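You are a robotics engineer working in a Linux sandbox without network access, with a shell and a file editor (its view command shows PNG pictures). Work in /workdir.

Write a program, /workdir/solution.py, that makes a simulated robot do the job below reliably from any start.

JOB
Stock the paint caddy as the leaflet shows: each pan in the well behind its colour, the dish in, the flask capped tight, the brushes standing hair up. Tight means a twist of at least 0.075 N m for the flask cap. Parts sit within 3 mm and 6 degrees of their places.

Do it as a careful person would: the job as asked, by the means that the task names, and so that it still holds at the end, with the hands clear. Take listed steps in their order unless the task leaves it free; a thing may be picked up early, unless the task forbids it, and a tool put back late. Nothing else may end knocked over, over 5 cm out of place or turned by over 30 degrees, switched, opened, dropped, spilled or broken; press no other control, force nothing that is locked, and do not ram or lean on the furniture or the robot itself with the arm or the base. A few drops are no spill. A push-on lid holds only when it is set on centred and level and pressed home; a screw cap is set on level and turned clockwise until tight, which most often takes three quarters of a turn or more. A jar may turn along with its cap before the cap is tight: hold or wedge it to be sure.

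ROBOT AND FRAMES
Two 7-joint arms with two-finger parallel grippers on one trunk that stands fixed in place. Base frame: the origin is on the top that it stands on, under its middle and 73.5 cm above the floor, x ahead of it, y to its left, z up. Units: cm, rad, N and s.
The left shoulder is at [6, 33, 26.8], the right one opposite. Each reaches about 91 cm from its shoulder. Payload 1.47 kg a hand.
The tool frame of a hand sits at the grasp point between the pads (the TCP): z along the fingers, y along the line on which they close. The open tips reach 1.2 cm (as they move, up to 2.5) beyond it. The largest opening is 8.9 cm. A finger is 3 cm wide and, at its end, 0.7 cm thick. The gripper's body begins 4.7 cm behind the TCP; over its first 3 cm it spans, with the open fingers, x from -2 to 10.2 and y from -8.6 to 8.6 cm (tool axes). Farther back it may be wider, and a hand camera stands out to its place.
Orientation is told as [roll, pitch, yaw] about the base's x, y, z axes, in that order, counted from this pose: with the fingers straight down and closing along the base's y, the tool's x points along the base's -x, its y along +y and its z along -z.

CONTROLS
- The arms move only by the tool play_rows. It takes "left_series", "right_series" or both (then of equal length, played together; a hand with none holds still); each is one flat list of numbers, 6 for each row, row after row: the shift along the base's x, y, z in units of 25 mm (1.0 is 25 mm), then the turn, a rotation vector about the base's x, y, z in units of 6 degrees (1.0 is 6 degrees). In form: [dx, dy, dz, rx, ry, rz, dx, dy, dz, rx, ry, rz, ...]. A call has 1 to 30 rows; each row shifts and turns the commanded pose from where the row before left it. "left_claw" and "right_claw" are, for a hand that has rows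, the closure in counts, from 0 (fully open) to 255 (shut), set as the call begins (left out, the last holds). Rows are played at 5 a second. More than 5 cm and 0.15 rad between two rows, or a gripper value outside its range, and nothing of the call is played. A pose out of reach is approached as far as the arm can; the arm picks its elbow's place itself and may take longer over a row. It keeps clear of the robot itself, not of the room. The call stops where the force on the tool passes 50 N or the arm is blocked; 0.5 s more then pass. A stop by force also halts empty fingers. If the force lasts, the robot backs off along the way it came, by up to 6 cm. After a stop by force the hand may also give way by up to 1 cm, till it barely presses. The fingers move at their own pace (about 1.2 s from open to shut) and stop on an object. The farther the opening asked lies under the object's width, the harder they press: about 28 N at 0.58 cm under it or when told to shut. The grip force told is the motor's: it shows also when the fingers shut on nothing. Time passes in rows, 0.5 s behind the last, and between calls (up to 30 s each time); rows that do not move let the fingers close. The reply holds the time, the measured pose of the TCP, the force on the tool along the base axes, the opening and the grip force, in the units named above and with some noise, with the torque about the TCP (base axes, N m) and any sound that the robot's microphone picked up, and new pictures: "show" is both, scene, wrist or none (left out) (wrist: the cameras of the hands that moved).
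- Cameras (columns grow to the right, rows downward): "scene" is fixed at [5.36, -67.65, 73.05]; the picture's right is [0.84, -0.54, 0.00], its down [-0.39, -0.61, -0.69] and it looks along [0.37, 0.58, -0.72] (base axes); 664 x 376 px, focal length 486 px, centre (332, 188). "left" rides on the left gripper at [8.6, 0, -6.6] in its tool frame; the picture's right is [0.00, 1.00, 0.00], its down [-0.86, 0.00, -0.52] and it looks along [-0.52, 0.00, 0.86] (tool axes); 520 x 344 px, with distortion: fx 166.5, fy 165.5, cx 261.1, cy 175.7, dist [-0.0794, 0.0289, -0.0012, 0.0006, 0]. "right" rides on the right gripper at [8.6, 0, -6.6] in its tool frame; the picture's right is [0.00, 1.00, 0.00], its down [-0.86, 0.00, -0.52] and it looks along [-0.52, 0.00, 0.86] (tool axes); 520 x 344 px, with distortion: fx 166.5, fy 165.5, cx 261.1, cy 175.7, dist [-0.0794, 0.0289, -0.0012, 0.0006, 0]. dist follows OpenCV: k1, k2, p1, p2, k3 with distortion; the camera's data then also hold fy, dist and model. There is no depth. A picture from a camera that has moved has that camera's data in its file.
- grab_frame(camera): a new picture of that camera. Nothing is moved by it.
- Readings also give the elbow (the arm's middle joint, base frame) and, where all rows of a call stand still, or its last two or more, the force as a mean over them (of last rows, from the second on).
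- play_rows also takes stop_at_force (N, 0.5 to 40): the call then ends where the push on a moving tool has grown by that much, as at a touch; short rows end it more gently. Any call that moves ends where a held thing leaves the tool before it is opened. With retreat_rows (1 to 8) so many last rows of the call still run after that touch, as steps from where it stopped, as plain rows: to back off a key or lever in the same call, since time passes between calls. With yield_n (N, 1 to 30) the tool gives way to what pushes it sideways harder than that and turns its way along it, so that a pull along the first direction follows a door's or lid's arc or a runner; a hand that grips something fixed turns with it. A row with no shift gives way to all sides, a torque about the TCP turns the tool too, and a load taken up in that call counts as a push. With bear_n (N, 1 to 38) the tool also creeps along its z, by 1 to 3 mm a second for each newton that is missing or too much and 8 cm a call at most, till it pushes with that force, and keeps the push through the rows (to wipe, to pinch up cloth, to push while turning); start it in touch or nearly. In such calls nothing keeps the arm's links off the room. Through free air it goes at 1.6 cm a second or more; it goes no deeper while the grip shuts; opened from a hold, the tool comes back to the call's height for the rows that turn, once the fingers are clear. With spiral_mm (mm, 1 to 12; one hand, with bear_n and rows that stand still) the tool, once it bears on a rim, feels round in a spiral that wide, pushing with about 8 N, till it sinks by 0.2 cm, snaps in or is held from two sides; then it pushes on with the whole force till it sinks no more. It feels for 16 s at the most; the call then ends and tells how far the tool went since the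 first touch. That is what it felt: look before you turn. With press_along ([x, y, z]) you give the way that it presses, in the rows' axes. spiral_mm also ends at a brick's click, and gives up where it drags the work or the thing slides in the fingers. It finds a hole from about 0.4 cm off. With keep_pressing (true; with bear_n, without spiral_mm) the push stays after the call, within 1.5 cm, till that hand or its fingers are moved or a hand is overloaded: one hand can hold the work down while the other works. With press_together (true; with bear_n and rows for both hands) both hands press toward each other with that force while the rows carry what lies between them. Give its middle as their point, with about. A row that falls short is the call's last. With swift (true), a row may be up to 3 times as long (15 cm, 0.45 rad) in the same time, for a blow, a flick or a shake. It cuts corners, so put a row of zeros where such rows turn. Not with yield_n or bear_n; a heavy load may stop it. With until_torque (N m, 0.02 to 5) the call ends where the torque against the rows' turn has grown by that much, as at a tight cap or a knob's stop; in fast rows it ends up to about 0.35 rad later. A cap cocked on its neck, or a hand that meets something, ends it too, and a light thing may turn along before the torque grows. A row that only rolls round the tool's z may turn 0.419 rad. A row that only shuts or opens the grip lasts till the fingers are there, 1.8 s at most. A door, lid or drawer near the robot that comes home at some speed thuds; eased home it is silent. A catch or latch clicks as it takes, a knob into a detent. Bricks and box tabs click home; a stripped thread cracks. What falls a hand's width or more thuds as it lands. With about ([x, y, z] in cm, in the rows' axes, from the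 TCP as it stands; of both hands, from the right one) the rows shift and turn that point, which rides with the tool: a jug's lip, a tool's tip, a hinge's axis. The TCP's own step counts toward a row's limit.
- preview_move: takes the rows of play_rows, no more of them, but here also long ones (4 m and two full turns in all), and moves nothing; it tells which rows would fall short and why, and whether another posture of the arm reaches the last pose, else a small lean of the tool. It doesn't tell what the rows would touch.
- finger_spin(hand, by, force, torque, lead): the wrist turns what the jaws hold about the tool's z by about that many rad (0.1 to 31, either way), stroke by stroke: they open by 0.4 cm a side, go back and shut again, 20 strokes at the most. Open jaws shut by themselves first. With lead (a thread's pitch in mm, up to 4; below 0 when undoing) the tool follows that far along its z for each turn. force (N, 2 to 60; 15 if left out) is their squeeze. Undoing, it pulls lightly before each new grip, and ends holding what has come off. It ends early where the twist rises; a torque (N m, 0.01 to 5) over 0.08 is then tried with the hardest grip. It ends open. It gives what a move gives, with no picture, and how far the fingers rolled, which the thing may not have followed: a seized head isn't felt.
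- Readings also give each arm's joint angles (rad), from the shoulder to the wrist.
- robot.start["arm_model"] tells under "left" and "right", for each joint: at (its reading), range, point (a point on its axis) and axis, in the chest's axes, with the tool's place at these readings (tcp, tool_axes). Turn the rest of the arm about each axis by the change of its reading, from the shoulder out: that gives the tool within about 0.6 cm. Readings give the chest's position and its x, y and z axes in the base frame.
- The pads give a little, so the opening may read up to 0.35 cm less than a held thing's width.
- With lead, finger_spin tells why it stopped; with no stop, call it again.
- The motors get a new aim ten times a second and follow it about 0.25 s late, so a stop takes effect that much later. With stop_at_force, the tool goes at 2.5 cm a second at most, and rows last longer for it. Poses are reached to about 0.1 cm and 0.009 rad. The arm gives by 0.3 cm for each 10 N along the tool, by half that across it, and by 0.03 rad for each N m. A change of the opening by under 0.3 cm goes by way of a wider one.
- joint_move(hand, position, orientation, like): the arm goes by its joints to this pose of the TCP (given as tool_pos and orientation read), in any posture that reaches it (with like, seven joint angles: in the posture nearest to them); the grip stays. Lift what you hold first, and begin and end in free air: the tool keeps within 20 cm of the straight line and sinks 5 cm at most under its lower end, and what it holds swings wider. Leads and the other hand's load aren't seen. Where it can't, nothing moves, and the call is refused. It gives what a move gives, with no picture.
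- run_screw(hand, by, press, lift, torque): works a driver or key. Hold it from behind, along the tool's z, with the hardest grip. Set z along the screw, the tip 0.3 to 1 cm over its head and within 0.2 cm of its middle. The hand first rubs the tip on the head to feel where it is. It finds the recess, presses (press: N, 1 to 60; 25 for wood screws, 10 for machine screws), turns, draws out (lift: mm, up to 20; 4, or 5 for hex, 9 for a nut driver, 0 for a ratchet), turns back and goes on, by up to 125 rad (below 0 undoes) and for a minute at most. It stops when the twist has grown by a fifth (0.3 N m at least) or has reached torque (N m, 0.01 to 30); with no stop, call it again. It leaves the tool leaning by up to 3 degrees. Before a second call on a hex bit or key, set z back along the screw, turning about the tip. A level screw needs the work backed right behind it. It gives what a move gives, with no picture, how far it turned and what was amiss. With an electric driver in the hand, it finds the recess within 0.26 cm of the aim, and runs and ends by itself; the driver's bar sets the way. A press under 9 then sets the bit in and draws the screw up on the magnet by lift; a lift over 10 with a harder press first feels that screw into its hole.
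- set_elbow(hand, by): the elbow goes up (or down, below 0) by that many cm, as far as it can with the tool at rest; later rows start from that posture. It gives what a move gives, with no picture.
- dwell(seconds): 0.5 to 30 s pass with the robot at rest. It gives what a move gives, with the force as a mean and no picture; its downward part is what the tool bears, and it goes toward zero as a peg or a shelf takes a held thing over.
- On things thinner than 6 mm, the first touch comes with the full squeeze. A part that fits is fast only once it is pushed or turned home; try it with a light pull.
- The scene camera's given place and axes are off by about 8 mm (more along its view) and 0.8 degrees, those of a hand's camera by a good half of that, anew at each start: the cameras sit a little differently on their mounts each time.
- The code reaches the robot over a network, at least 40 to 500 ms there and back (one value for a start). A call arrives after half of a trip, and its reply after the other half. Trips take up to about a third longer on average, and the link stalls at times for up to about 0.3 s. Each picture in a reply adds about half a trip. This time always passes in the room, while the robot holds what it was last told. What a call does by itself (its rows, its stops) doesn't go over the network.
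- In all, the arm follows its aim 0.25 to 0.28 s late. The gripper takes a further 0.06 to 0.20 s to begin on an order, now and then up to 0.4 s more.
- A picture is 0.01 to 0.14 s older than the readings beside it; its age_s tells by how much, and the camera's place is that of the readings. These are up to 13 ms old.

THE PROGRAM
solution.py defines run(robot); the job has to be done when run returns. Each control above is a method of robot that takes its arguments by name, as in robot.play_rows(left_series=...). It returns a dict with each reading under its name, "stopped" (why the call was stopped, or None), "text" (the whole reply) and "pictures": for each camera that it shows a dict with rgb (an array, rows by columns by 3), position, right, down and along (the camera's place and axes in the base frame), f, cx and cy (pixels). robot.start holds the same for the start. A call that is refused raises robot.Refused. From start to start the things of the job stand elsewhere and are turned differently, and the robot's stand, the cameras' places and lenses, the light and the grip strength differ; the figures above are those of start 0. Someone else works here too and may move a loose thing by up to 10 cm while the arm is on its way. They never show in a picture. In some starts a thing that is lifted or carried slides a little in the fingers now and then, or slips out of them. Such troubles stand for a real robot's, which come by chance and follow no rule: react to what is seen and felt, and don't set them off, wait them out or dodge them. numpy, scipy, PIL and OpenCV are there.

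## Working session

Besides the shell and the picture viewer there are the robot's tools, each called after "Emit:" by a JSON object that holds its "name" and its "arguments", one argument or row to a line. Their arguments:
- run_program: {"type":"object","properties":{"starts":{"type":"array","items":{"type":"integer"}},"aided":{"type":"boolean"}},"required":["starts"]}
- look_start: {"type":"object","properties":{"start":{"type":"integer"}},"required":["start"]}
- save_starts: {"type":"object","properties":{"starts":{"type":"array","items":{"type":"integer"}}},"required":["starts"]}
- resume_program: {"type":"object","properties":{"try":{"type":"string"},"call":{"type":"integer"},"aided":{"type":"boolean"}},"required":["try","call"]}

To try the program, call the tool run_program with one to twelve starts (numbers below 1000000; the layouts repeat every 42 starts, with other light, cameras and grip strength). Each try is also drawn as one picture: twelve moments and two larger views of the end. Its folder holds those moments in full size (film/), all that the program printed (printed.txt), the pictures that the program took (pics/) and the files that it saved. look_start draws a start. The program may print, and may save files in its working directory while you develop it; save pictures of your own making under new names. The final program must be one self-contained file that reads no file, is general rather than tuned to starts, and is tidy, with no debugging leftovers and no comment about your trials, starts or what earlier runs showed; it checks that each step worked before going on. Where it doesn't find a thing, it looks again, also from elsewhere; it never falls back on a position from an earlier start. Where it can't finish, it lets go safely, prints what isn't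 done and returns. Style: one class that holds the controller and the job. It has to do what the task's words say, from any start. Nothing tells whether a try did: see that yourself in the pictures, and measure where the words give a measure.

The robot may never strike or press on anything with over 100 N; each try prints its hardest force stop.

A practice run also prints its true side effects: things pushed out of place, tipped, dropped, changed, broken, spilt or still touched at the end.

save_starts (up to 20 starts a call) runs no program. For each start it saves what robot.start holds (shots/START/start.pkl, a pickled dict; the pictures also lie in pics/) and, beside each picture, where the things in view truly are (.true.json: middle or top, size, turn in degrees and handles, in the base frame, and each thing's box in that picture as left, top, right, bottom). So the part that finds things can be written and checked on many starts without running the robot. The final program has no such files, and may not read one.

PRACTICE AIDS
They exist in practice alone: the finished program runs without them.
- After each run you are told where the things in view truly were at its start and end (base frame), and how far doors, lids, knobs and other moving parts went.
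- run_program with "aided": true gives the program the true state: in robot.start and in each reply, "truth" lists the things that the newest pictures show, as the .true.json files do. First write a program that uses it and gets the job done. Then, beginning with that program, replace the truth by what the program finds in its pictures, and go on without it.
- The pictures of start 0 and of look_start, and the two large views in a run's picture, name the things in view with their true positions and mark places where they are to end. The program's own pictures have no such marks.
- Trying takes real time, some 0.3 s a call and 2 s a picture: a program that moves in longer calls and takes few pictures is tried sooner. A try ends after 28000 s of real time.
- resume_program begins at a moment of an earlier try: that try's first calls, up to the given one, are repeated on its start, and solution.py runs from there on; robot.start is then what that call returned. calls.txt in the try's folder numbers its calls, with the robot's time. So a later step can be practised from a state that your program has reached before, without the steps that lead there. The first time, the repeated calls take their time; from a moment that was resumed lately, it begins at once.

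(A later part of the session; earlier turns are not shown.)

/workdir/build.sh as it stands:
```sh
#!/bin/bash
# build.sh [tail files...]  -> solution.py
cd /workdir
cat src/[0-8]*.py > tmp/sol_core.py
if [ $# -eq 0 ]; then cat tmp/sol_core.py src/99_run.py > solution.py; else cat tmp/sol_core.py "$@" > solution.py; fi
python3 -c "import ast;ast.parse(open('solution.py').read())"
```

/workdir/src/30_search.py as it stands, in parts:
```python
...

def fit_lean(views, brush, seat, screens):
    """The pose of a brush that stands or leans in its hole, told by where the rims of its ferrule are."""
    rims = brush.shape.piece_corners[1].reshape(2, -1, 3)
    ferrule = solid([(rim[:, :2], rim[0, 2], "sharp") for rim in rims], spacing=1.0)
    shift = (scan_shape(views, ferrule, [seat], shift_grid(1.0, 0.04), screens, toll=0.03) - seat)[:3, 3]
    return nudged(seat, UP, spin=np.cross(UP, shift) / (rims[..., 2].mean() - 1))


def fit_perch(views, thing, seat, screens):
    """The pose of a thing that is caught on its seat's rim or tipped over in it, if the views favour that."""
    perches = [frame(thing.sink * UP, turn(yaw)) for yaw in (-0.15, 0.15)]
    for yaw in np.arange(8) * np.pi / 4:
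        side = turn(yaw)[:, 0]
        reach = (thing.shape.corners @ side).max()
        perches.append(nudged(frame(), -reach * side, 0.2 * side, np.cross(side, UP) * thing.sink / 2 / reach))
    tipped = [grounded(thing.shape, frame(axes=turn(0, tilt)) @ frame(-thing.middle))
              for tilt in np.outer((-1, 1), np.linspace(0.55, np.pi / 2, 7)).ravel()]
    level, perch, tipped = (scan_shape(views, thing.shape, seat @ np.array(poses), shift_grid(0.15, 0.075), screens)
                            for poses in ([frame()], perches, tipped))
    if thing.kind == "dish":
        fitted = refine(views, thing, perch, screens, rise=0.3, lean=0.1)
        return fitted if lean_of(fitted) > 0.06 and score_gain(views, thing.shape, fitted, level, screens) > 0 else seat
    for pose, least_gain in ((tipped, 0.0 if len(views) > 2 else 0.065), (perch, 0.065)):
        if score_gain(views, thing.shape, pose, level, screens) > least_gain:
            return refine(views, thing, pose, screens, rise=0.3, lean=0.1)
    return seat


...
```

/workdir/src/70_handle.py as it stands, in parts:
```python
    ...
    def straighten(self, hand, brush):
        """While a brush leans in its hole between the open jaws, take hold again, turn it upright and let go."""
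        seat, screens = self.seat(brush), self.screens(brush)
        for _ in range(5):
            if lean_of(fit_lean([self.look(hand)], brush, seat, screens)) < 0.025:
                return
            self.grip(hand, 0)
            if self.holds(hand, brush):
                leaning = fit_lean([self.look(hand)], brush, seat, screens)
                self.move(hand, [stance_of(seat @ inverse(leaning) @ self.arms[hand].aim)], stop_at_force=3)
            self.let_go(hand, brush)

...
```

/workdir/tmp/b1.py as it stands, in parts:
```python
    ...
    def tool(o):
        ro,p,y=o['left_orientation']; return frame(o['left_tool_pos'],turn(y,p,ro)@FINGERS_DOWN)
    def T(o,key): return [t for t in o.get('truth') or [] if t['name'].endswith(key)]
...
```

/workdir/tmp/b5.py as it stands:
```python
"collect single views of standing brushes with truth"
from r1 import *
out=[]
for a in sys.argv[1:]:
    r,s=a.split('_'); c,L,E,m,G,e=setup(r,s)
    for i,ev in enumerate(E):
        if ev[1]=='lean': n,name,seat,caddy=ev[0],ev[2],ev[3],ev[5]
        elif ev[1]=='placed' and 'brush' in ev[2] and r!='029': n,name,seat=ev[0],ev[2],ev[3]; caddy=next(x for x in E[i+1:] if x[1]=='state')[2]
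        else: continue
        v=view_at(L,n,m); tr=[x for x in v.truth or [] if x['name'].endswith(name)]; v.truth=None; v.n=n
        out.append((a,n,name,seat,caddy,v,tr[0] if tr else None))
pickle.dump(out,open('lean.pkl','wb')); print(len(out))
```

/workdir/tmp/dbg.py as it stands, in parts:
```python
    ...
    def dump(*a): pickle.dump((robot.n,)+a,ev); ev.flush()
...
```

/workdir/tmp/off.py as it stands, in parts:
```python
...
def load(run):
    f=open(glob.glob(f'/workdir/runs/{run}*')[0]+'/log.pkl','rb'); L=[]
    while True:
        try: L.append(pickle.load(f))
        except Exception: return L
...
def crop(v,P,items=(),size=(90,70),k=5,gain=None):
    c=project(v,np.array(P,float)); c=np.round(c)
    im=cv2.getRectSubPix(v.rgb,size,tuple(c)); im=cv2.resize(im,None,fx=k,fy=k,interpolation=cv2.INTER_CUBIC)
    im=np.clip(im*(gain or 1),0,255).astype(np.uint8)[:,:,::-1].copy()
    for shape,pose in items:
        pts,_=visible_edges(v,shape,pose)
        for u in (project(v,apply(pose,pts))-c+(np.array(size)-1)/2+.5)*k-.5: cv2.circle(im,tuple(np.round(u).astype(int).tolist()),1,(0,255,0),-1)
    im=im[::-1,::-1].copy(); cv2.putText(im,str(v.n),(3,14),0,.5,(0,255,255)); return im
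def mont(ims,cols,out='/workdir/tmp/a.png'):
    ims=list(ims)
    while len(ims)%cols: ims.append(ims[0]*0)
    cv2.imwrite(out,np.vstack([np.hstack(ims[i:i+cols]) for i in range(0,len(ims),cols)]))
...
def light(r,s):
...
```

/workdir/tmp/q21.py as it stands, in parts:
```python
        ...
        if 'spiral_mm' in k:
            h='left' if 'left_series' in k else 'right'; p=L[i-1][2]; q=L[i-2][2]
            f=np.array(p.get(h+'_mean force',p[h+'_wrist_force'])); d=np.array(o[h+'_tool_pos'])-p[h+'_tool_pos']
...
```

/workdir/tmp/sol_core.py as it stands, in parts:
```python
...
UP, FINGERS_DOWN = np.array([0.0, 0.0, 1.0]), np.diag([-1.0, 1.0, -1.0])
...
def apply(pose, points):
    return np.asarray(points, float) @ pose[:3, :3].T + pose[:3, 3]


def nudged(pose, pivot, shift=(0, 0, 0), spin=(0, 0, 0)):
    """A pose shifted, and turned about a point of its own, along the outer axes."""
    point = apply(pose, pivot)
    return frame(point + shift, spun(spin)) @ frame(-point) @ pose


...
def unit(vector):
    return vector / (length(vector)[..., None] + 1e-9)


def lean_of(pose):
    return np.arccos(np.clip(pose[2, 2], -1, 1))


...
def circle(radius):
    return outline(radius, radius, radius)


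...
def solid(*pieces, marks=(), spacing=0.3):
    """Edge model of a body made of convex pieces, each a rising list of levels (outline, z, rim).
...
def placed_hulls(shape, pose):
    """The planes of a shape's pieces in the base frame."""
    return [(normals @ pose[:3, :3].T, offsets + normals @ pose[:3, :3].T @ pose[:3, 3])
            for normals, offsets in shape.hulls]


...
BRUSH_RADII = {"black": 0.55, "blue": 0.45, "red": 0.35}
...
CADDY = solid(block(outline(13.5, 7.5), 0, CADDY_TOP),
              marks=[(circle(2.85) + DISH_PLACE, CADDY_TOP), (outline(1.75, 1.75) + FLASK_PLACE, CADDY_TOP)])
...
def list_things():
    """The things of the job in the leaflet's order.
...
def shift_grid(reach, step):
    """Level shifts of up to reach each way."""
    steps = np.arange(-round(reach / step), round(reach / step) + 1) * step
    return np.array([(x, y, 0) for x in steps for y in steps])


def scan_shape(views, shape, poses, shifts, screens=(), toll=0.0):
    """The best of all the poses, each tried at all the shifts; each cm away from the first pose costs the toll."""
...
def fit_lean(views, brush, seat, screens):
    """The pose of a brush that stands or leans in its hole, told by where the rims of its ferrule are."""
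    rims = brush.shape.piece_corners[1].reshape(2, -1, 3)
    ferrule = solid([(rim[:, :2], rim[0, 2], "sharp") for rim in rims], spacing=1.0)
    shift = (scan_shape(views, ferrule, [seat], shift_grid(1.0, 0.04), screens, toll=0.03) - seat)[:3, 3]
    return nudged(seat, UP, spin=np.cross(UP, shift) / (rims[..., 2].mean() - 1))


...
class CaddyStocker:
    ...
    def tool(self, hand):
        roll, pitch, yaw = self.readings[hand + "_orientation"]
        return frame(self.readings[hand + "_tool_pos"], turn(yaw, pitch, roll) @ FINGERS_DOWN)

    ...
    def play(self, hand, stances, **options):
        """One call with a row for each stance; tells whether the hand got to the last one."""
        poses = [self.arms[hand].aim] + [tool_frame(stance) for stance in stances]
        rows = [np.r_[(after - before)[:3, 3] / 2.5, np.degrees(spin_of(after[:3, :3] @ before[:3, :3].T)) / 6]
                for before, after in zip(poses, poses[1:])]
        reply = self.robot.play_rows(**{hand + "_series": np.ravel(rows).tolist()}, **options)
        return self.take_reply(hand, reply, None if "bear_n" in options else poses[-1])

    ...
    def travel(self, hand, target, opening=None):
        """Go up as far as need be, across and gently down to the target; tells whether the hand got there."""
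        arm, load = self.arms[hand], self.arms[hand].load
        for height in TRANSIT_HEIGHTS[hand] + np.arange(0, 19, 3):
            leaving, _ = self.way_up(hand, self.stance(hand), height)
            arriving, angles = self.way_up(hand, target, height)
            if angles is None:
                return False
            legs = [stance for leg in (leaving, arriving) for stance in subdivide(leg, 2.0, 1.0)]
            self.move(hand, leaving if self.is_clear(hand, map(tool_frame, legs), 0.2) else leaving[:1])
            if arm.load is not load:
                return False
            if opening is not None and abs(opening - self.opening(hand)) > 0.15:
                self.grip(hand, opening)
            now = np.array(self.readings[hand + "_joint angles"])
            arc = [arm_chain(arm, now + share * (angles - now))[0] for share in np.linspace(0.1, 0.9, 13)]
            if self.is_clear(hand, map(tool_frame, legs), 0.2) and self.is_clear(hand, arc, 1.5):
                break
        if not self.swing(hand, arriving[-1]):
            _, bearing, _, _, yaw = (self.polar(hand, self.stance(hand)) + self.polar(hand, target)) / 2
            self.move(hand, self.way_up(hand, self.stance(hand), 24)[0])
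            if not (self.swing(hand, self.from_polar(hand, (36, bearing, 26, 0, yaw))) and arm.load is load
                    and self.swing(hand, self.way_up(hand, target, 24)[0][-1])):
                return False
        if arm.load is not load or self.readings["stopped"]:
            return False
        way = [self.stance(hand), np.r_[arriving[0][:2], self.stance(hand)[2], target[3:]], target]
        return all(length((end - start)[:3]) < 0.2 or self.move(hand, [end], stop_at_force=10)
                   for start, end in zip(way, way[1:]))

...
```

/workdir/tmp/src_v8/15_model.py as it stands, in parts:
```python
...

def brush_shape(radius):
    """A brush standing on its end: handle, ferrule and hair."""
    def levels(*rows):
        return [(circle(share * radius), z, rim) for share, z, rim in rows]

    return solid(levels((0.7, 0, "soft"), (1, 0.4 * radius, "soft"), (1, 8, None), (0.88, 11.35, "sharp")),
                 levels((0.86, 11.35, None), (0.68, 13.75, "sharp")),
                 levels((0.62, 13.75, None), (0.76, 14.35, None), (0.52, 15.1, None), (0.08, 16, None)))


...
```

Emit:
{"name": "run_program", "arguments": {
  "starts": [196,203,43],
  "aided": true
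}}

```text
start 196: the program ran to its end; ended at 410 s after 262 calls; force stops 0; side effects: none; picture: runs/030_start196/film.png
truly, at the start (base frame, cm): paint caddy middle [29.3, -3.7, 1.4], turned -87.0 degrees; yellow paint pan middle [35.7, -26.3, 0.7], turned -78.0 degrees; orange paint pan middle [15.2, -31.9, 0.7], turned -75.0 degrees; red paint pan middle [41.7, -19.1, 0.7], turned -8.0 degrees; pink paint pan middle [14.1, -15.7, 0.7], turned -127.0 degrees; purple paint pan middle [39.8, -34.7, 0.7], turned -85.0 degrees; blue paint pan middle [29.8, -27.9, 0.7], turned -113.0 degrees; teal paint pan middle [22.8, -34.3, 0.7], turned -60.0 degrees; green paint pan middle [48.1, -25.0, 0.7], turned -85.0 degrees; beige paint pan middle [16.6, -9.8, 0.7], turned -96.0 degrees; brown paint pan middle [41.3, -30.1, 0.7], turned -116.0 degrees; grey paint pan middle [20.0, -25.0, 0.7], turned -82.0 degrees; black paint pan middle [27.4, -23.3, 0.7], turned -112.0 degrees; mixing dish middle [42.7, -12.5, 0.9], turned -102.0 degrees; square water flask middle [42.5, -4.4, 3.1], turned -100.0 degrees; thin red brush middle [33.8, 18.1, 1.7], turned -107.0 degrees
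truly, at the end (base frame, cm): paint caddy middle [29.3, -3.7, 1.4], turned -87.0 degrees; yellow paint pan middle [35.7, -26.3, 0.7], turned -78.0 degrees; orange paint pan middle [15.2, -31.9, 0.7], turned -75.0 degrees; red paint pan middle [41.7, -19.1, 0.7], turned -8.0 degrees; pink paint pan middle [14.1, -15.7, 0.7], turned -127.0 degrees; purple paint pan middle [39.8, -34.7, 0.7], turned -85.0 degrees; blue paint pan middle [29.8, -27.9, 0.7], turned -113.0 degrees; teal paint pan middle [22.8, -34.3, 0.7], turned -60.0 degrees; green paint pan middle [48.1, -25.0, 0.7], turned -85.0 degrees; beige paint pan middle [16.6, -9.8, 0.7], turned -96.0 degrees; brown paint pan middle [41.3, -30.1, 0.7], turned -116.0 degrees; grey paint pan middle [20.0, -25.0, 0.7], turned -82.0 degrees; black paint pan middle [27.4, -23.3, 0.7], turned -112.0 degrees; mixing dish middle [42.7, -12.5, 0.9], turned -102.0 degrees; square water flask middle [40.5, 4.3, 3.1], turned -102.0 degrees; thin red brush middle [34.4, 7.1, 8.6], turned -161.0 degrees
............................................................................
...................................................................................................
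...................................................................................................
...................................................................................................
...................................................................................................
...................................................................................................
...................................................................................................
...................................................................................................
...................................................................................................
...................................................................................................
...................................................................................................
...................................................................................................
...................................................................................................
...................................................................................................
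...................................................................................................
...................................................................................................
...................................................................................................
...................................................................................................
...................................................................................................
...................................................................................................
...................................................................................................
...................................................................................................
...................................................................................................
...................................................................................................
...................................................................................................

[261 410s] END done 3

start 203: the program ran to its end; ended at 389 s after 246 calls; force stops 0; side effects: none; picture: runs/030_start203/film.png
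truly, at the start (base frame, cm): paint caddy middle [24.4, -23.3, 1.4], turned -90.0 degrees; yellow paint pan middle [34.8, -46.2, 0.7], turned -87.0 degrees; orange paint pan middle [17.0, -40.5, 0.7], turned 3.0 degrees; red paint pan middle [45.8, -41.2, 0.7], turned -56.0 degrees; pink paint pan middle [27.5, -48.6, 0.7], turned -97.0 degrees; purple paint pan middle [48.1, -52.0, 0.7], turned -95.0 degrees; blue paint pan middle [23.3, -42.3, 0.7], turned 23.0 degrees; teal paint pan middle [23.4, -53.7, 0.7], turned -86.0 degrees; green paint pan middle [41.8, -47.1, 0.7], turned -115.0 degrees; beige paint pan middle [29.2, -42.9, 0.7], turned -99.0 degrees; brown paint pan middle [37.4, -53.3, 0.7], turned 166.0 degrees; grey paint pan middle [9.7, -46.2, 0.7], turned -113.0 degrees; black paint pan middle [34.5, -40.4, 0.7], turned -88.0 degrees; mixing dish middle [41.9, -34.9, 0.9], turned -95.0 degrees; square water flask middle [41.1, -23.3, 3.1], turned 8.0 degrees; thin red brush middle [21.5, -1.1, 1.7], turned -89.0 degrees
truly, at the end (base frame, cm): paint caddy middle [24.4, -23.4, 1.4], turned -91.0 degrees; yellow paint pan middle [34.8, -46.2, 0.7], turned -87.0 degrees; orange paint pan middle [17.0, -40.5, 0.7], turned 3.0 degrees; red paint pan middle [45.8, -41.2, 0.7], turned -56.0 degrees; pink paint pan middle [27.5, -48.6, 0.7], turned -97.0 degrees; purple paint pan middle [48.1, -52.0, 0.7], turned -95.0 degrees; blue paint pan middle [23.3, -42.3, 0.7], turned 23.0 degrees; teal paint pan middle [23.4, -53.7, 0.7], turned -86.0 degrees; green paint pan middle [41.8, -47.1, 0.7], turned -115.0 degrees; beige paint pan middle [29.2, -42.9, 0.7], turned -99.0 degrees; brown paint pan middle [37.4, -53.3, 0.7], turned 166.0 degrees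; grey paint pan middle [9.7, -46.2, 0.7], turned -113.0 degrees; black paint pan middle [34.5, -40.4, 0.7], turned -88.0 degrees; mixing dish middle [41.9, -34.9, 0.9], turned -95.0 degrees; square water flask middle [41.1, -23.3, 3.1], turned 8.0 degrees; thin red brush middle [30.7, -13.1, 8.6], turned -166.0 degrees
............................................................................
...................................................................................................
...................................................................................................
...................................................................................................
...................................................................................................
...................................................................................................
...................................................................................................
...................................................................................................
...................................................................................................
...................................................................................................
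...................................................................................................
...................................................................................................
...................................................................................................
...................................................................................................
...................................................................................................
...................................................................................................
...................................................................................................
...................................................................................................
...................................................................................................
...................................................................................................
...................................................................................................
...................................................................................................
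...................................................................................................
...................................................................................................
...................................................................................................

[245 388s] END done 3

start 43: the program ran to its end; ended at 374 s after 235 calls; force stops 0; side effects: none; picture: runs/030_start43/film.png
truly, at the start (base frame, cm): paint caddy middle [27.2, -2.4, 1.4], turned 95.0 degrees; yellow paint pan middle [34.5, -27.3, 0.7], turned -124.0 degrees; red paint pan middle [41.9, -21.5, 0.7], turned -92.0 degrees; pink paint pan middle [26.8, -27.5, 0.7], turned -96.0 degrees; purple paint pan middle [49.0, -23.1, 0.7], turned -123.0 degrees; blue paint pan middle [22.5, -22.2, 0.7], turned -88.0 degrees; teal paint pan middle [25.8, -34.5, 0.7], turned -101.0 degrees; green paint pan middle [41.2, -30.6, 0.7], turned -123.0 degrees; beige paint pan middle [27.6, -19.5, 0.7], turned -82.0 degrees; brown paint pan middle [31.1, -34.2, 0.7], turned -83.0 degrees; grey paint pan middle [16.1, -21.2, 0.7], turned -63.0 degrees; black paint pan middle [36.7, -22.5, 0.7], turned -95.0 degrees; mixing dish middle [42.2, -12.5, 0.9], turned -98.0 degrees; square water flask middle [41.0, -3.9, 3.1], turned -83.0 degrees; thin red brush middle [25.1, 19.6, 1.7], turned -94.0 degrees; medium blue brush middle [24.9, 16.0, 1.8], turned -94.0 degrees
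truly, at the end (base frame, cm): paint caddy middle [27.0, -2.5, 1.4], turned 95.0 degrees; yellow paint pan middle [34.5, -27.3, 0.7], turned -124.0 degrees; orange paint pan middle [11.5, -25.8, 0.7], turned -73.0 degrees; red paint pan middle [41.9, -21.5, 0.7], turned -92.0 degrees; pink paint pan middle [26.8, -27.5, 0.7], turned -96.0 degrees; purple paint pan middle [49.0, -23.1, 0.7], turned -123.0 degrees; blue paint pan middle [22.5, -22.2, 0.7], turned -88.0 degrees; teal paint pan middle [25.8, -34.5, 0.7], turned -101.0 degrees; green paint pan middle [41.2, -30.6, 0.7], turned -123.0 degrees; beige paint pan middle [27.6, -19.5, 0.7], turned -82.0 degrees; brown paint pan middle [31.1, -34.2, 0.7], turned -83.0 degrees; grey paint pan middle [16.1, -21.2, 0.7], turned -63.0 degrees; black paint pan middle [36.7, -22.5, 0.7], turned -95.0 degrees; mixing dish middle [42.2, -12.5, 0.9], turned -98.0 degrees; square water flask middle [41.0, -3.9, 3.1], turned -83.0 degrees; thin red brush middle [22.2, -13.5, 8.6], turned 140.0 degrees
............................................................................
...................................................................................................
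...................................................................................................
...................................................................................................
...................................................................................................
...................................................................................................
...................................................................................................
...................................................................................................
...................................................................................................
...................................................................................................
...................................................................................................
...................................................................................................
...................................................................................................
...................................................................................................
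...................................................................................................
...................................................................................................
...................................................................................................
...................................................................................................
...................................................................................................
...................................................................................................
...................................................................................................
...................................................................................................
...................................................................................................
...................................................................................................
...................................................................................................

[234 374s] END done 3
```

```bash
cd /workdir/runs; for s in 196 203 43; do echo "== $s"; grep -E "LEAN|FORCE|FINAL|STOP|SOUND|FAILED|lower|placed" 030_start$s/printed.txt | sed -E 's/array\(//g; s/^\[[0-9]+ [0-9]+s\] +//; s/ brush//; s/he force on.*//; s/ sc [0-9.]+ [0-9.]+//' | cut -c1-110 | awk '/FORCE|lower|FINAL/{printf "\n"} {sub(/^LEAN [a-z]+ /,""); printf "%s | ", $0}'; echo; done
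```

```text
== 196

lower True err [ 0.04 -0.01 -0.13] pitch 1.07   | w 1.88 [0.36 0.38] | 
FORCE 0.06 | w 1.89 [-2.75  0.18] | w 1.04 [-2.57  0.51] | w 1.87 [0.53 0.27] | 
FORCE -0.06 | w 1.89 [0.09 0.32] | placed black True 1 sc 0.52 miss 0.27 seat [35.06 -4.98  8.6 ] [] | 
lower True err [-0.03  0.    0.1 ] pitch 1.06   | w 1.68 [0.09 0.06] | 
FORCE 0.06 | w 1.70 [-2.93  0.35] | w 0.88 [-2.93  0.34] | w 1.67 [0.18 0.44] | 
FORCE -0.06 | w 1.69 [-0.09  0.35] | placed blue True 1 sc 0.57 miss 0.33 seat [34.7   0.98  8.6 ] [] | 
lower FAILED err [-0.02 -0.01  1.64] pitch 1.05 PRESS  | 
lower True err [ 0.1  -0.03  0.26] pitch 1.04   | w 1.50 [ 2.22 -0.51] TRUE [ 0.21 -0.05] 2 | w 0.68 [ 2.22 -0.51] TRUE [ 0.21 -0.05] 2 | w 1.49 [ 0.22 -0.53] TRUE [-0.09 -0.07] 0 | 
FORCE 0.06 | w 1.46 [-2.78  0.2 ] TRUE [-0.5   0.01] 3 | w 0.65 [-0.21  3.7 ] TRUE [-0.4   0.01] 3 | w 1.48 [-3.15 -0.59] TRUE [-0.49 -0.09] 3 | w 0.66 [0.61 3.39] TRUE [-0.5   0.01] 3 | w 1.44 [-3.54 -0.23] TRUE [-0.49 -0.09] 4 | w 0.68 [-0.35  3.31] TRUE [-0.49 -0.09] 4 | w 1.47 [-3.75 -0.56] TRUE [-0.49 -0.09] 4 | w 0.69 [0.45 2.89] TRUE [-0.49 -0.19] 3 | w 1.46 [0.12 1.57] TRUE [-0.48 -0.39] 4 | w 0.71 [-0.66  1.42] sc -0.03 0.05 TRUE [-0.48 -0.39] 4 | 
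FORCE -0.06 | w 1.50 [ 0.33 -2.69] TRUE [-0.07 -0.57] 0 | w 0.67 [ 0.11 -2.29] TRUE [-0.07 -0.47] 0 | w 1.47 [ 1.19 -0.25] TRUE [ 0.01 -0.16] 2 | 
FORCE 0.06 | w 1.50 [ 0.7  -2.06] TRUE [ 0.02 -0.36] 1 | w 0.69 [ 0.65 -1.07] TRUE [ 0.02 -0.26] 1 | w 1.47 [ 0.06 -1.02] TRUE [-0.08 -0.27] 0 | 
FORCE -0.06 | w 1.48 [ 3.22 -0.79] TRUE [ 0.31 -0.25] 4 | w 0.67 [ 3.99 -0.21] TRUE [ 0.31 -0.15] 4 | w 1.48 [ 0.43 -0.62] TRUE [-0.09 -0.17] 0 | placed red True 1 sc 0.62 miss 0.25 seat [34.44  7.    8.6 ] [([34.4, 7.1, 8.6], -161.0, 0)] | 
FINAL black 0.4 deg [] | 
FINAL blue 0.0 deg [] | 
FINAL red 0.2 deg [([34.4, 7.1, 8.6], -161.0, 0)] | 
== 203

lower True err [ 0.06 -0.05  0.1 ] pitch 1.06 PRESS  | w 1.96 [ 0.2  -0.05] | 
FORCE 0.06 | w 1.95 [ 0.2 -0.3] | 
FORCE -0.06 | w 1.95 [2.59 1.53] | w 1.10 [2.38 0.52] | w 1.95 [ 0.79 -0.14] | placed black True 1 sc 0.49 miss 0.25 seat [ 29.94 -24.83   8.6 ] [] | 
lower True err [ 0.07 -0.13 -0.04] pitch 1.07 PRESS  | w 1.66 [0.4 0.1] | 
FORCE 0.06 | w 1.77 [0.   0.37] | 
FORCE -0.06 | w 1.66 [2.98 0.13] | w 0.86 [2.98 0.68] | w 1.69 [0.4  0.02] | placed blue True 1 sc 0.45 miss 0.35 seat [ 29.88 -18.79   8.6 ] [] | 
lower FAILED err [-0.07 -0.09  2.55] pitch 1.07 PRESS  | 
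lower True err [ 0.1  -0.11  0.39] pitch 1.08 PRESS  | w 1.50 [0.6  0.11] TRUE [-0.01 -0.02] 0 | 
FORCE 0.06 | w 1.48 [ 0.59 -0.32] TRUE [ 0.09 -0.12] 0 | 
FORCE -0.06 | w 1.48 [ 3.57 -0.67] TRUE [ 0.49 -0.12] 3 | w 0.68 [2.58 0.56] TRUE [0.3  0.08] 2 | w 1.48 [0.99 0.12] TRUE [ 0.09 -0.02] 0 | 
FORCE 0.06 | w 1.48 [0.4  0.34] TRUE [ 0.09 -0.02] 0 | 
FORCE -0.06 | w 1.50 [ 1.78 -0.36] TRUE [ 0.29 -0.12] 1 | w 0.69 [1.59 0.25] TRUE [ 0.29 -0.02] 1 | w 1.48 [1.59 0.73] TRUE [0.4  0.08] 2 | w 0.67 [1.8 3.7] TRUE [ 0.39 -0.02] 2 | w 1.49 [1.01 3.42] TRUE [ 0.59 -0.12] 4 | w 0.71 [1.01 3.41] TRUE [ 0.59 -0.12] 4 | w 1.48 [0.22 3.03] TRUE [ 0.59 -0.12] 4 | w 0.68 [0.42 3.22] TRUE [ 0.59 -0.22] 4 | w 1.50 [-0.77  2.13] TRUE [ 0.29 -0.62] 3 | w 0.65 [-0.97  2.05] TRUE [ 0.29 -0.42] 1 | placed red True 1 sc 0.27 miss 0.33 seat [ 30.16 -12.99   8.6 ] [([30.7, -13.1, 8.6], -166.0, 3)] | 
FINAL black 0.4 deg [] | 
FINAL blue 0.2 deg [] | 
FINAL red 3.5 deg [([30.7, -13.1, 8.6], -166.0, 3)] | 
== 43

lower True err [-0.01 -0.03  0.27] pitch 1.07 PRESS  | w 1.94 [ 0.44 -0.24] | 
FORCE 0.06 | w 1.98 [0.53 0.19] | 
FORCE -0.06 | w 1.97 [ 0.44 -0.16] | placed black True 1 sc 0.61 miss 0.29 seat [21.27 -1.37  8.6 ] [] | 
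lower True err [0.04 0.02 0.22] pitch 1.07   | w 1.67 [0.   0.03] | 
FORCE 0.06 | w 1.69 [0.21 0.34] | 
FORCE -0.06 | w 1.67 [3.41 0.05] | w 0.91 [3.11 0.33] | w 1.70 [3.23 0.26] | w 0.86 [3.34 0.1 ] | w 1.69 [0.44 0.22] | placed blue True 1 sc 0.48 miss 0.33 seat [21.76 -7.31  8.6 ] [] | 
lower True err [ 0.13 -0.03  0.37] pitch 1.07 PRESS  | w 1.50 [0.16 0.19] TRUE [ 0.02 -0.  ] 0 | 
FORCE 0.06 | w 1.47 [ 0.44 -0.31] TRUE [ 0.02 -0.  ] 0 | 
FORCE -0.06 | w 1.48 [3.9  0.56] TRUE [ 0.52 -0.02] 3 | w 0.66 [3.67 0.78] TRUE [0.47 0.06] 3 | w 1.48 [3.85 0.05] TRUE [ 0.52 -0.02] 3 | w 0.68 [3.9  0.32] TRUE [ 0.52 -0.02] 3 | w 1.49 [1.15 0.27] TRUE [ 0.16 -0.03] 0 | 
FORCE 0.06 | w 1.47 [-2.37  0.33] TRUE [-0.2  -0.04] 3 | w 0.68 [-1.57 -0.58] TRUE [-0.08 -0.2 ] 3 | w 1.49 [0.88 0.46] TRUE [ 0.08 -0.09] 0 | 
FORCE -0.06 | w 1.50 [ 3.96 -0.17] TRUE [ 0.44 -0.08] 3 | w 0.69 [ 3.43 -0.75] TRUE [ 0.42 -0.21] 3 | w 1.46 [1.27 0.19] TRUE [ 0.22 -0.11] 0 | placed red True 1 sc 0.52 miss 0.22 seat [ 22.32 -13.28   8.6 ] [([22.2, -13.5, 8.6], 140.0, 0)] | 
FINAL black 0.6 deg [] | 
FINAL blue 0.7 deg [] | 
FINAL red 0.9 deg [([22.2, -13.5, 8.6], 140.0, 0)] | 
```

```bash
cd /workdir; ./build.sh; cd tmp; sed -i "s/and r!='029'/and r<'029'/" b5.py; python3 b5.py 030_196 030_203 030_43 029_198 029_199 029_203 029_204 021_132 021_136 021_137 021_140 021_143 021_148 020_88 023_150 023_155 023_159 023_162 023_157; cat > b8.py <<'E'
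from off import *
D=pickle.load(open('lean.pkl','rb')); T={t.name:t for t in list_things()}; ims=[]
for a,n,name,seat,caddy,v,tr in D:
    t=T[name]; p=fit_lean([v],t,seat,placed_hulls(CADDY,caddy)); l=np.degrees(p[:3,2]@v.tool[:3,1])
    bad=(tr and abs(l-np.degrees((tr['centre']-apply(seat,t.middle))@v.tool[:3,1]/7))>1.8) or lean_of(p)>.09
    if bad: print(a,n,name,l); ims.append(crop(v,apply(seat,12*UP),[(t.shape,p)],size=(66,300),k=3))
mont(ims[::2][:8],8)
E
python3 b8.py
```

```text
195
030_196 181 red brush 3.700479861902365
030_196 187 red brush 3.387206567016681
030_196 193 red brush 3.3077652769393966
030_196 199 red brush 2.8921404158345863
030_196 203 red brush 1.573212806040359
030_196 205 red brush 1.4171602279754587
030_196 214 red brush -2.6863987122312203
030_203 207 red brush 3.7036175696763043
030_203 211 red brush 3.415158189186726
030_203 213 red brush 3.409407390683252
030_203 217 red brush 3.0251422694206562
030_203 219 red brush 3.2164537426689637
030_203 223 red brush 2.125531353972449
030_203 225 red brush 2.052087150263102
029_199 124 blue brush -5.27361977990381
```

View /workdir/tmp/a.png

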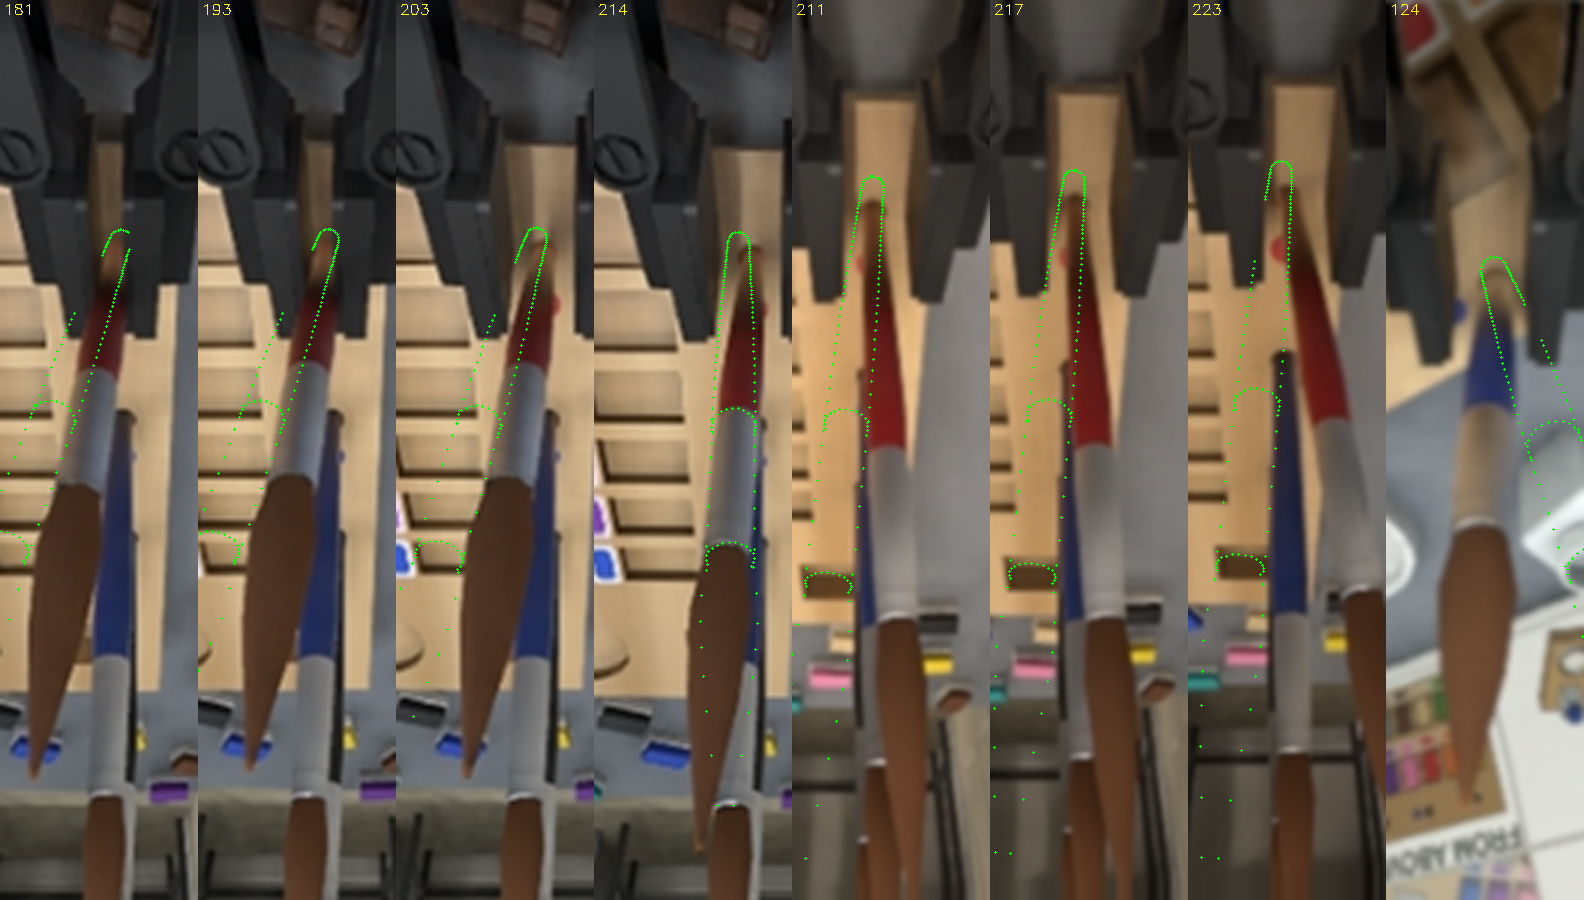

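```bash
cd /workdir/tmp; cat > b9.py <<'E'
from off import *
import time
np.set_printoptions(suppress=True,precision=1,linewidth=220)
D=pickle.load(open('lean.pkl','rb')); T={t.name:t for t in list_things()}
def lv(r,*rows): return [(circle(s*r),z,rim) for s,z,rim in rows]
def sparse(r,sp): return solid(lv(r,(0.7, 0, "soft"), (1, 0.4 * r, "soft"), (1, 8, None), (0.88, 11.35, "sharp")),lv(r,(0.86, 11.35, None), (0.68, 13.75, "sharp")),lv(r,(0.62, 13.75, None), (0.76, 14.35, None), (0.52, 15.1, None), (0.08, 16, None)),spacing=sp)
S={n:sparse(r,1.5) for n,r in BRUSH_RADII.items()}
def two(v,t,seat,sc):
    pose=scan_shape([v],t.shape,[nudged(seat,UP,spin=l) for l in shift_grid(0.08,0.01)],np.zeros((1,3)),sc)
    rims=t.shape.piece_corners[1].reshape(2,-1,3); fer=solid([(rim[:,:2],rim[0,2],'sharp') for rim in rims],spacing=1.0)
    across=unit(np.cross(UP,apply(pose,rims.mean((0,1)))-v.pose[:3,3]))
    return scan_shape([v],fer,[nudged(pose,UP,spin=a*across) for a in (0,*np.arange(-24,25)/200)],np.zeros((1,3)),sc,toll=.02)
def one(v,t,seat,sc): return scan_shape([v],S[t.name.split()[0]],[seat]+[nudged(seat,UP,spin=l) for l in shift_grid(0.08,0.005)],np.zeros((1,3)),sc,toll=.03)
out=[]
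for a,n,name,seat,caddy,v,tr in D[int(sys.argv[1])::2]:
    t=T[name]; cl=v.tool[:3,1]; ac=np.cross(cl,UP); ac*=np.sign(ac@v.tool[:3,2]); A=np.array([ac,cl]); sc=placed_hulls(CADDY,caddy); row=[]; dt=[]
    for f in (two,one):
        t0=time.time(); row.append(np.degrees(A@f(v,t,seat,sc)[:3,2])); dt.append(time.time()-t0)
    out.append((a,n,name,v.w,row,dt,None if not tr else (np.degrees(A@(tr['centre']-apply(seat,t.middle))/7),tr['tilt'])))
pickle.dump(out,open('l%s.pkl'%sys.argv[1],'wb'))
E
(OMP_NUM_THREADS=1 python3 b9.py 0 & OMP_NUM_THREADS=1 python3 b9.py 1; wait); python3 - <<'E'
import pickle,numpy as np
np.set_printoptions(suppress=True,precision=1,linewidth=220)
R=sorted(pickle.load(open('l0.pkl','rb'))+pickle.load(open('l1.pkl','rb')),key=lambda r:r[:2]); print(np.mean([r[5] for r in R],0))
for k,lab in enumerate(('two','one')):
    e=np.array([np.abs(r[4][k]-r[6][0]) for r in R if r[6]]); print(lab,'err pct',np.percentile(e,[50,90,98,100],axis=0).T)
    print('  upright',np.sort([np.hypot(*r[4][k]) for r in R if r[6] and r[6][1]==0])[-12:]); print('  leaning',np.sort([np.hypot(*r[4][k]) for r in R if r[6] and r[6][1]>1])[:12])
for r in R:
    if np.abs(r[4][0]-r[4][1]).max()>.7 or (r[6] and max(np.abs(x-r[6][0]).max() for x in r[4])>1.5): print(r[:4],r[4],r[6])
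E
```

```text
[0.3 0.9]
two err pct [[0.4 0.9 1.2 1.4]
 [0.4 1.2 1.5 2. ]]
  upright [0.9 0.9 0.9 1.  1.  1.1 1.1 1.2 1.3 1.7 2.7 3. ]
  leaning [1.4 1.5 1.7 1.9 1.9 2.1 2.1 2.1 2.2 2.3 2.3 2.3]
one err pct [[0.4 0.9 1.2 1.4]
 [0.4 1.2 1.6 2.3]]
  upright [0.8 0.9 0.9 0.9 0.9 1.  1.1 1.1 1.2 1.4 2.1 2.4]
  leaning [1.2 1.6 1.7 1.9 2.  2.  2.1 2.1 2.2 2.3 2.3 2.3]
('029_203', 211, 'red brush', 1.52) [array([0.3, 0.2]), array([ 0.3, -0.1])] (array([-0.2, -1.7]), 0)
('030_196', 214, 'red brush', 1.5) [array([ 0.4, -2.7]), array([ 0.4, -2.4])] (array([-0.6, -4.7]), 0)
('030_196', 216, 'red brush', 0.67) [array([ 0.4, -2.9]), array([ 0.4, -2.1])] (array([-0.6, -3.8]), 0)
('030_196', 244, 'red brush', 1.48) [array([ 0.6, -1.5]), array([ 0.3, -0.7])] (array([-0.7, -1.4]), 0)
('030_203', 211, 'red brush', 1.49) [array([5.1, 0.2]), array([ 4.3, -0.1])] (array([ 4.9, -1. ]), 4)
('030_203', 213, 'red brush', 0.71) [array([ 5.1, -0. ]), array([ 4.3, -0.1])] (array([ 4.9, -1. ]), 4)
('030_203', 217, 'red brush', 1.48) [array([ 5.4, -0.6]), array([ 4.3, -0.6])] (array([ 4.9, -1. ]), 4)
('030_203', 219, 'red brush', 0.68) [array([ 5.4, -0.6]), array([ 4.3, -0.8])] (array([ 4.9, -1.8]), 4)
('030_203', 225, 'red brush', 0.65) [array([ 2.5, -1.9]), array([ 2.6, -2. ])] (array([ 2.4, -3.4]), 1)
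```

```bash
cd /workdir && python3 - <<'E'
def sub(p,old,new):
    s=open(p).read(); assert s.count(old)==1,(p,old); open(p,'w').write(s.replace(old,new))
s=open('src/30_search.py').read(); a=s.index('def fit_lean'); b=s.index('def fit_perch')
open('src/30_search.py','w').write(s[:a]+'''def fit_lean(views, brush, seat, screens):
    """The pose of a brush that stands or leans in its hole.

    A lean toward the camera shows only in the rims of the ferrule, so the long edges are thinned out.
    """
    shape = brush_shape(brush.widths[0] / 2, spacing=1.5)
    poses = [nudged(seat, UP, spin=lean) for lean in shift_grid(0.08, 0.005)]
    return scan_shape(views, shape, [seat, *poses], np.zeros((1, 3)), screens, toll=0.03)


'''+s[b:])
sub('src/15_model.py','def brush_shape(radius):','def brush_shape(radius, spacing=0.3):')
sub('src/15_model.py','''                 levels((0.62, 13.75, None), (0.76, 14.35, None), (0.52, 15.1, None), (0.08, 16, None)))''','''                 levels((0.62, 13.75, None), (0.76, 14.35, None), (0.52, 15.1, None), (0.08, 16, None)),
                 spacing=spacing)''')
E
./build.sh; cd tmp; python3 - <<'E'
from r1 import *
np.set_printoptions(suppress=True,precision=2,linewidth=220)
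for s in ('43','203'):
    L,E,m,G=light('030',s); ev=[e for e in E if e[1]=='lean']
    for i,e in enumerate(ev):
        n=e[0]
        if L[n+1][0]=='play_rows' and 'stop_at_force' in L[n+1][1]:
            k,o=L[n+1][1:]; p=L[n-1][2]
            print(s,n,e[2],'asked',np.array(k['left_series'])*[2.5,2.5,2.5,6,6,6],'went',np.subtract(o['left_tool_pos'],p['left_tool_pos']),np.degrees(np.subtract(o['left_orientation'],p['left_orientation'])),'stopped' if o['stopped'] else '','next %.1f'%np.degrees(lean_of(ev[i+1][4])))
E
```

```text
43 136 blue brush asked [ 0.28  0.11 -0.11 -1.83  2.52 -0.02] went [ 0.14  0.09 -0.08] [0.34 2.01 0.4 ] stopped next 3.3
43 142 blue brush asked [ 0.28  0.15 -0.13 -1.74  2.86 -0.01] went [ 0.3   0.08 -0.08] [1.2  3.67 1.03]  next 0.4
43 183 red brush asked [ 0.33  0.15 -0.12 -2.22  2.93 -0.02] went [ 0.06 -0.01 -0.03] [-0.29  0.63 -0.34] stopped next 3.9
43 189 red brush asked [ 0.32  0.19 -0.13 -2.25  3.19 -0.01] went [ 0.34  0.11 -0.16] [0.52 3.72 0.52] stopped next 1.2
43 201 red brush asked [-0.17 -0.02  0.06  0.87 -1.31 -0.01] went [-0.09 -0.03  0.08] [ 0.17 -1.6   0.29]  next 0.9
43 213 red brush asked [ 0.22  0.24 -0.13 -1.93  2.84  0.02] went [ 0.2   0.19 -0.09] [0.8  3.5  0.63]  next 1.3
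203 99 black brush asked [ 0.04  0.23 -0.09 -2.38  0.02 -0.01] went [-0.03  0.2  -0.07] [-0.17  2.29 -0.11]  next 0.8
203 139 blue brush asked [ 0.07  0.27 -0.11 -2.98  0.05 -0.02] went [ 0.07  0.25 -0.04] [0.06 2.98 0.06]  next 0.4
203 183 red brush asked [ 0.07  0.24 -0.07 -2.59  0.05 -0.02] went [-0.01  0.26 -0.1 ] [0.34 2.86 0.34]  next 1.0
203 201 red brush asked [ 0.04  0.14 -0.05 -1.59  0.14 -0.  ] went [0.05 0.16 0.04] [0.17 1.26 0.23]  next 1.8
203 207 red brush asked [ 0.34  0.16 -0.08 -1.84  0.04 -0.06] went [ 0.05  0.01 -0.05] [0.11 0.86 0.  ] stopped next 3.3
203 213 red brush asked [ 0.28  0.09 -0.05 -1.03  0.05 -0.03] went [ 0.09  0.   -0.04] [-0.52  0.52 -0.57] stopped next 3.0
203 219 red brush asked [ 0.28  0.04 -0.03 -0.45 -0.04 -0.01] went [ 0.12  0.02 -0.02] [0.4  0.   0.29]  next 2.3Traceback (most recent call last):
  File "<stdin>", line 9, in <module>
IndexError: list index out of range
```

```bash
cd /workdir && sed -i 's/@ self.arms\[hand\].aim)\], stop_at_force=3)/@ self.arms[hand].aim)], stop_at_force=8)/' src/70_handle.py && grep -n "def straighten" -A12 src/70_handle.py && sed -i 's/print((\x27.\x27\*99+\x27\\n\x27)\*25); //; s/^    g\[.fit_lean.\]=fl/    g["fit_lean"]=fl; import sys; sys.stdout=open("dbg.txt","w",1)/' tmp/x_lean.py && tail -22 tmp/x_lean.py && ./build.sh tmp/rec.py tmp/dbg.py tmp/x_lean.py
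```

```text
119:    def straighten(self, hand, brush):
120-        """While a brush leans in its hole between the open jaws, take hold again, turn it upright and let go."""
121-        seat, screens = self.seat(brush), self.screens(brush)
122-        for _ in range(5):
123-            if lean_of(fit_lean([self.look(hand)], brush, seat, screens)) < 0.025:
124-                return
125-            self.grip(hand, 0)
126-            if self.holds(hand, brush):
127-                leaning = fit_lean([self.look(hand)], brush, seat, screens)
128-                self.move(hand, [stance_of(seat @ inverse(leaning) @ self.arms[hand].aim)], stop_at_force=8)
129-            self.let_go(hand, brush)
130-
131-    def deliver(self, hand, direct):
            P('    LEAN',t.name,'w %.2f'%c.opening('left'),np.degrees(A@p[:3,2]),'sc %.2f %.2f'%(shape_score(vs,t.shape,seat,sc),shape_score(vs,t.shape,p,sc)),*(('TRUE',A@(T[0][0]-apply(seat,t.middle)),T[0][2]) if T else ()))
            dump('lean',t.name,seat,p,c.caddy)
        else: P('    FINAL',t.name,'%.1f deg'%np.degrees(lean_of(p)),tr(t.name))
        return p
    g["fit_lean"]=fl; import sys; sys.stdout=open("dbg.txt","w",1)
    old=c.straighten
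    def st(hand,brush):
        old(hand,brush); seat=c.seat(brush)
        for a in (0.06,-0.06)*(2 if 'red' in brush.name else 1):
            P('  FORCE',a); c.grip(hand,0); aim=c.arms[hand].aim
            c.move(hand,[stance_of(nudged(seat,(0,0,0),spin=a*aim[:3,1])@inverse(seat)@aim)],stop_at_force=3); c.let_go(hand,brush)
            if a>0: c.move(hand,[stance_of(aim)])
            else: c.move(hand,[stance_of(aim)])
            old(hand,brush)
    c.straighten=st
    try:
        c.survey()
        for t in c.things[-3:]: c.stock(t)
        vs=c.look_around('right',c.caddy[:3,3]); c.track_caddy(vs)
        for t in c.things[-3:]: fl(vs,t,c.seat(t),c.screens(t))
    except Exception: traceback.print_exc(); P('CRASH')
    P('END', 'done',sum(t.done for t in c.things))
```

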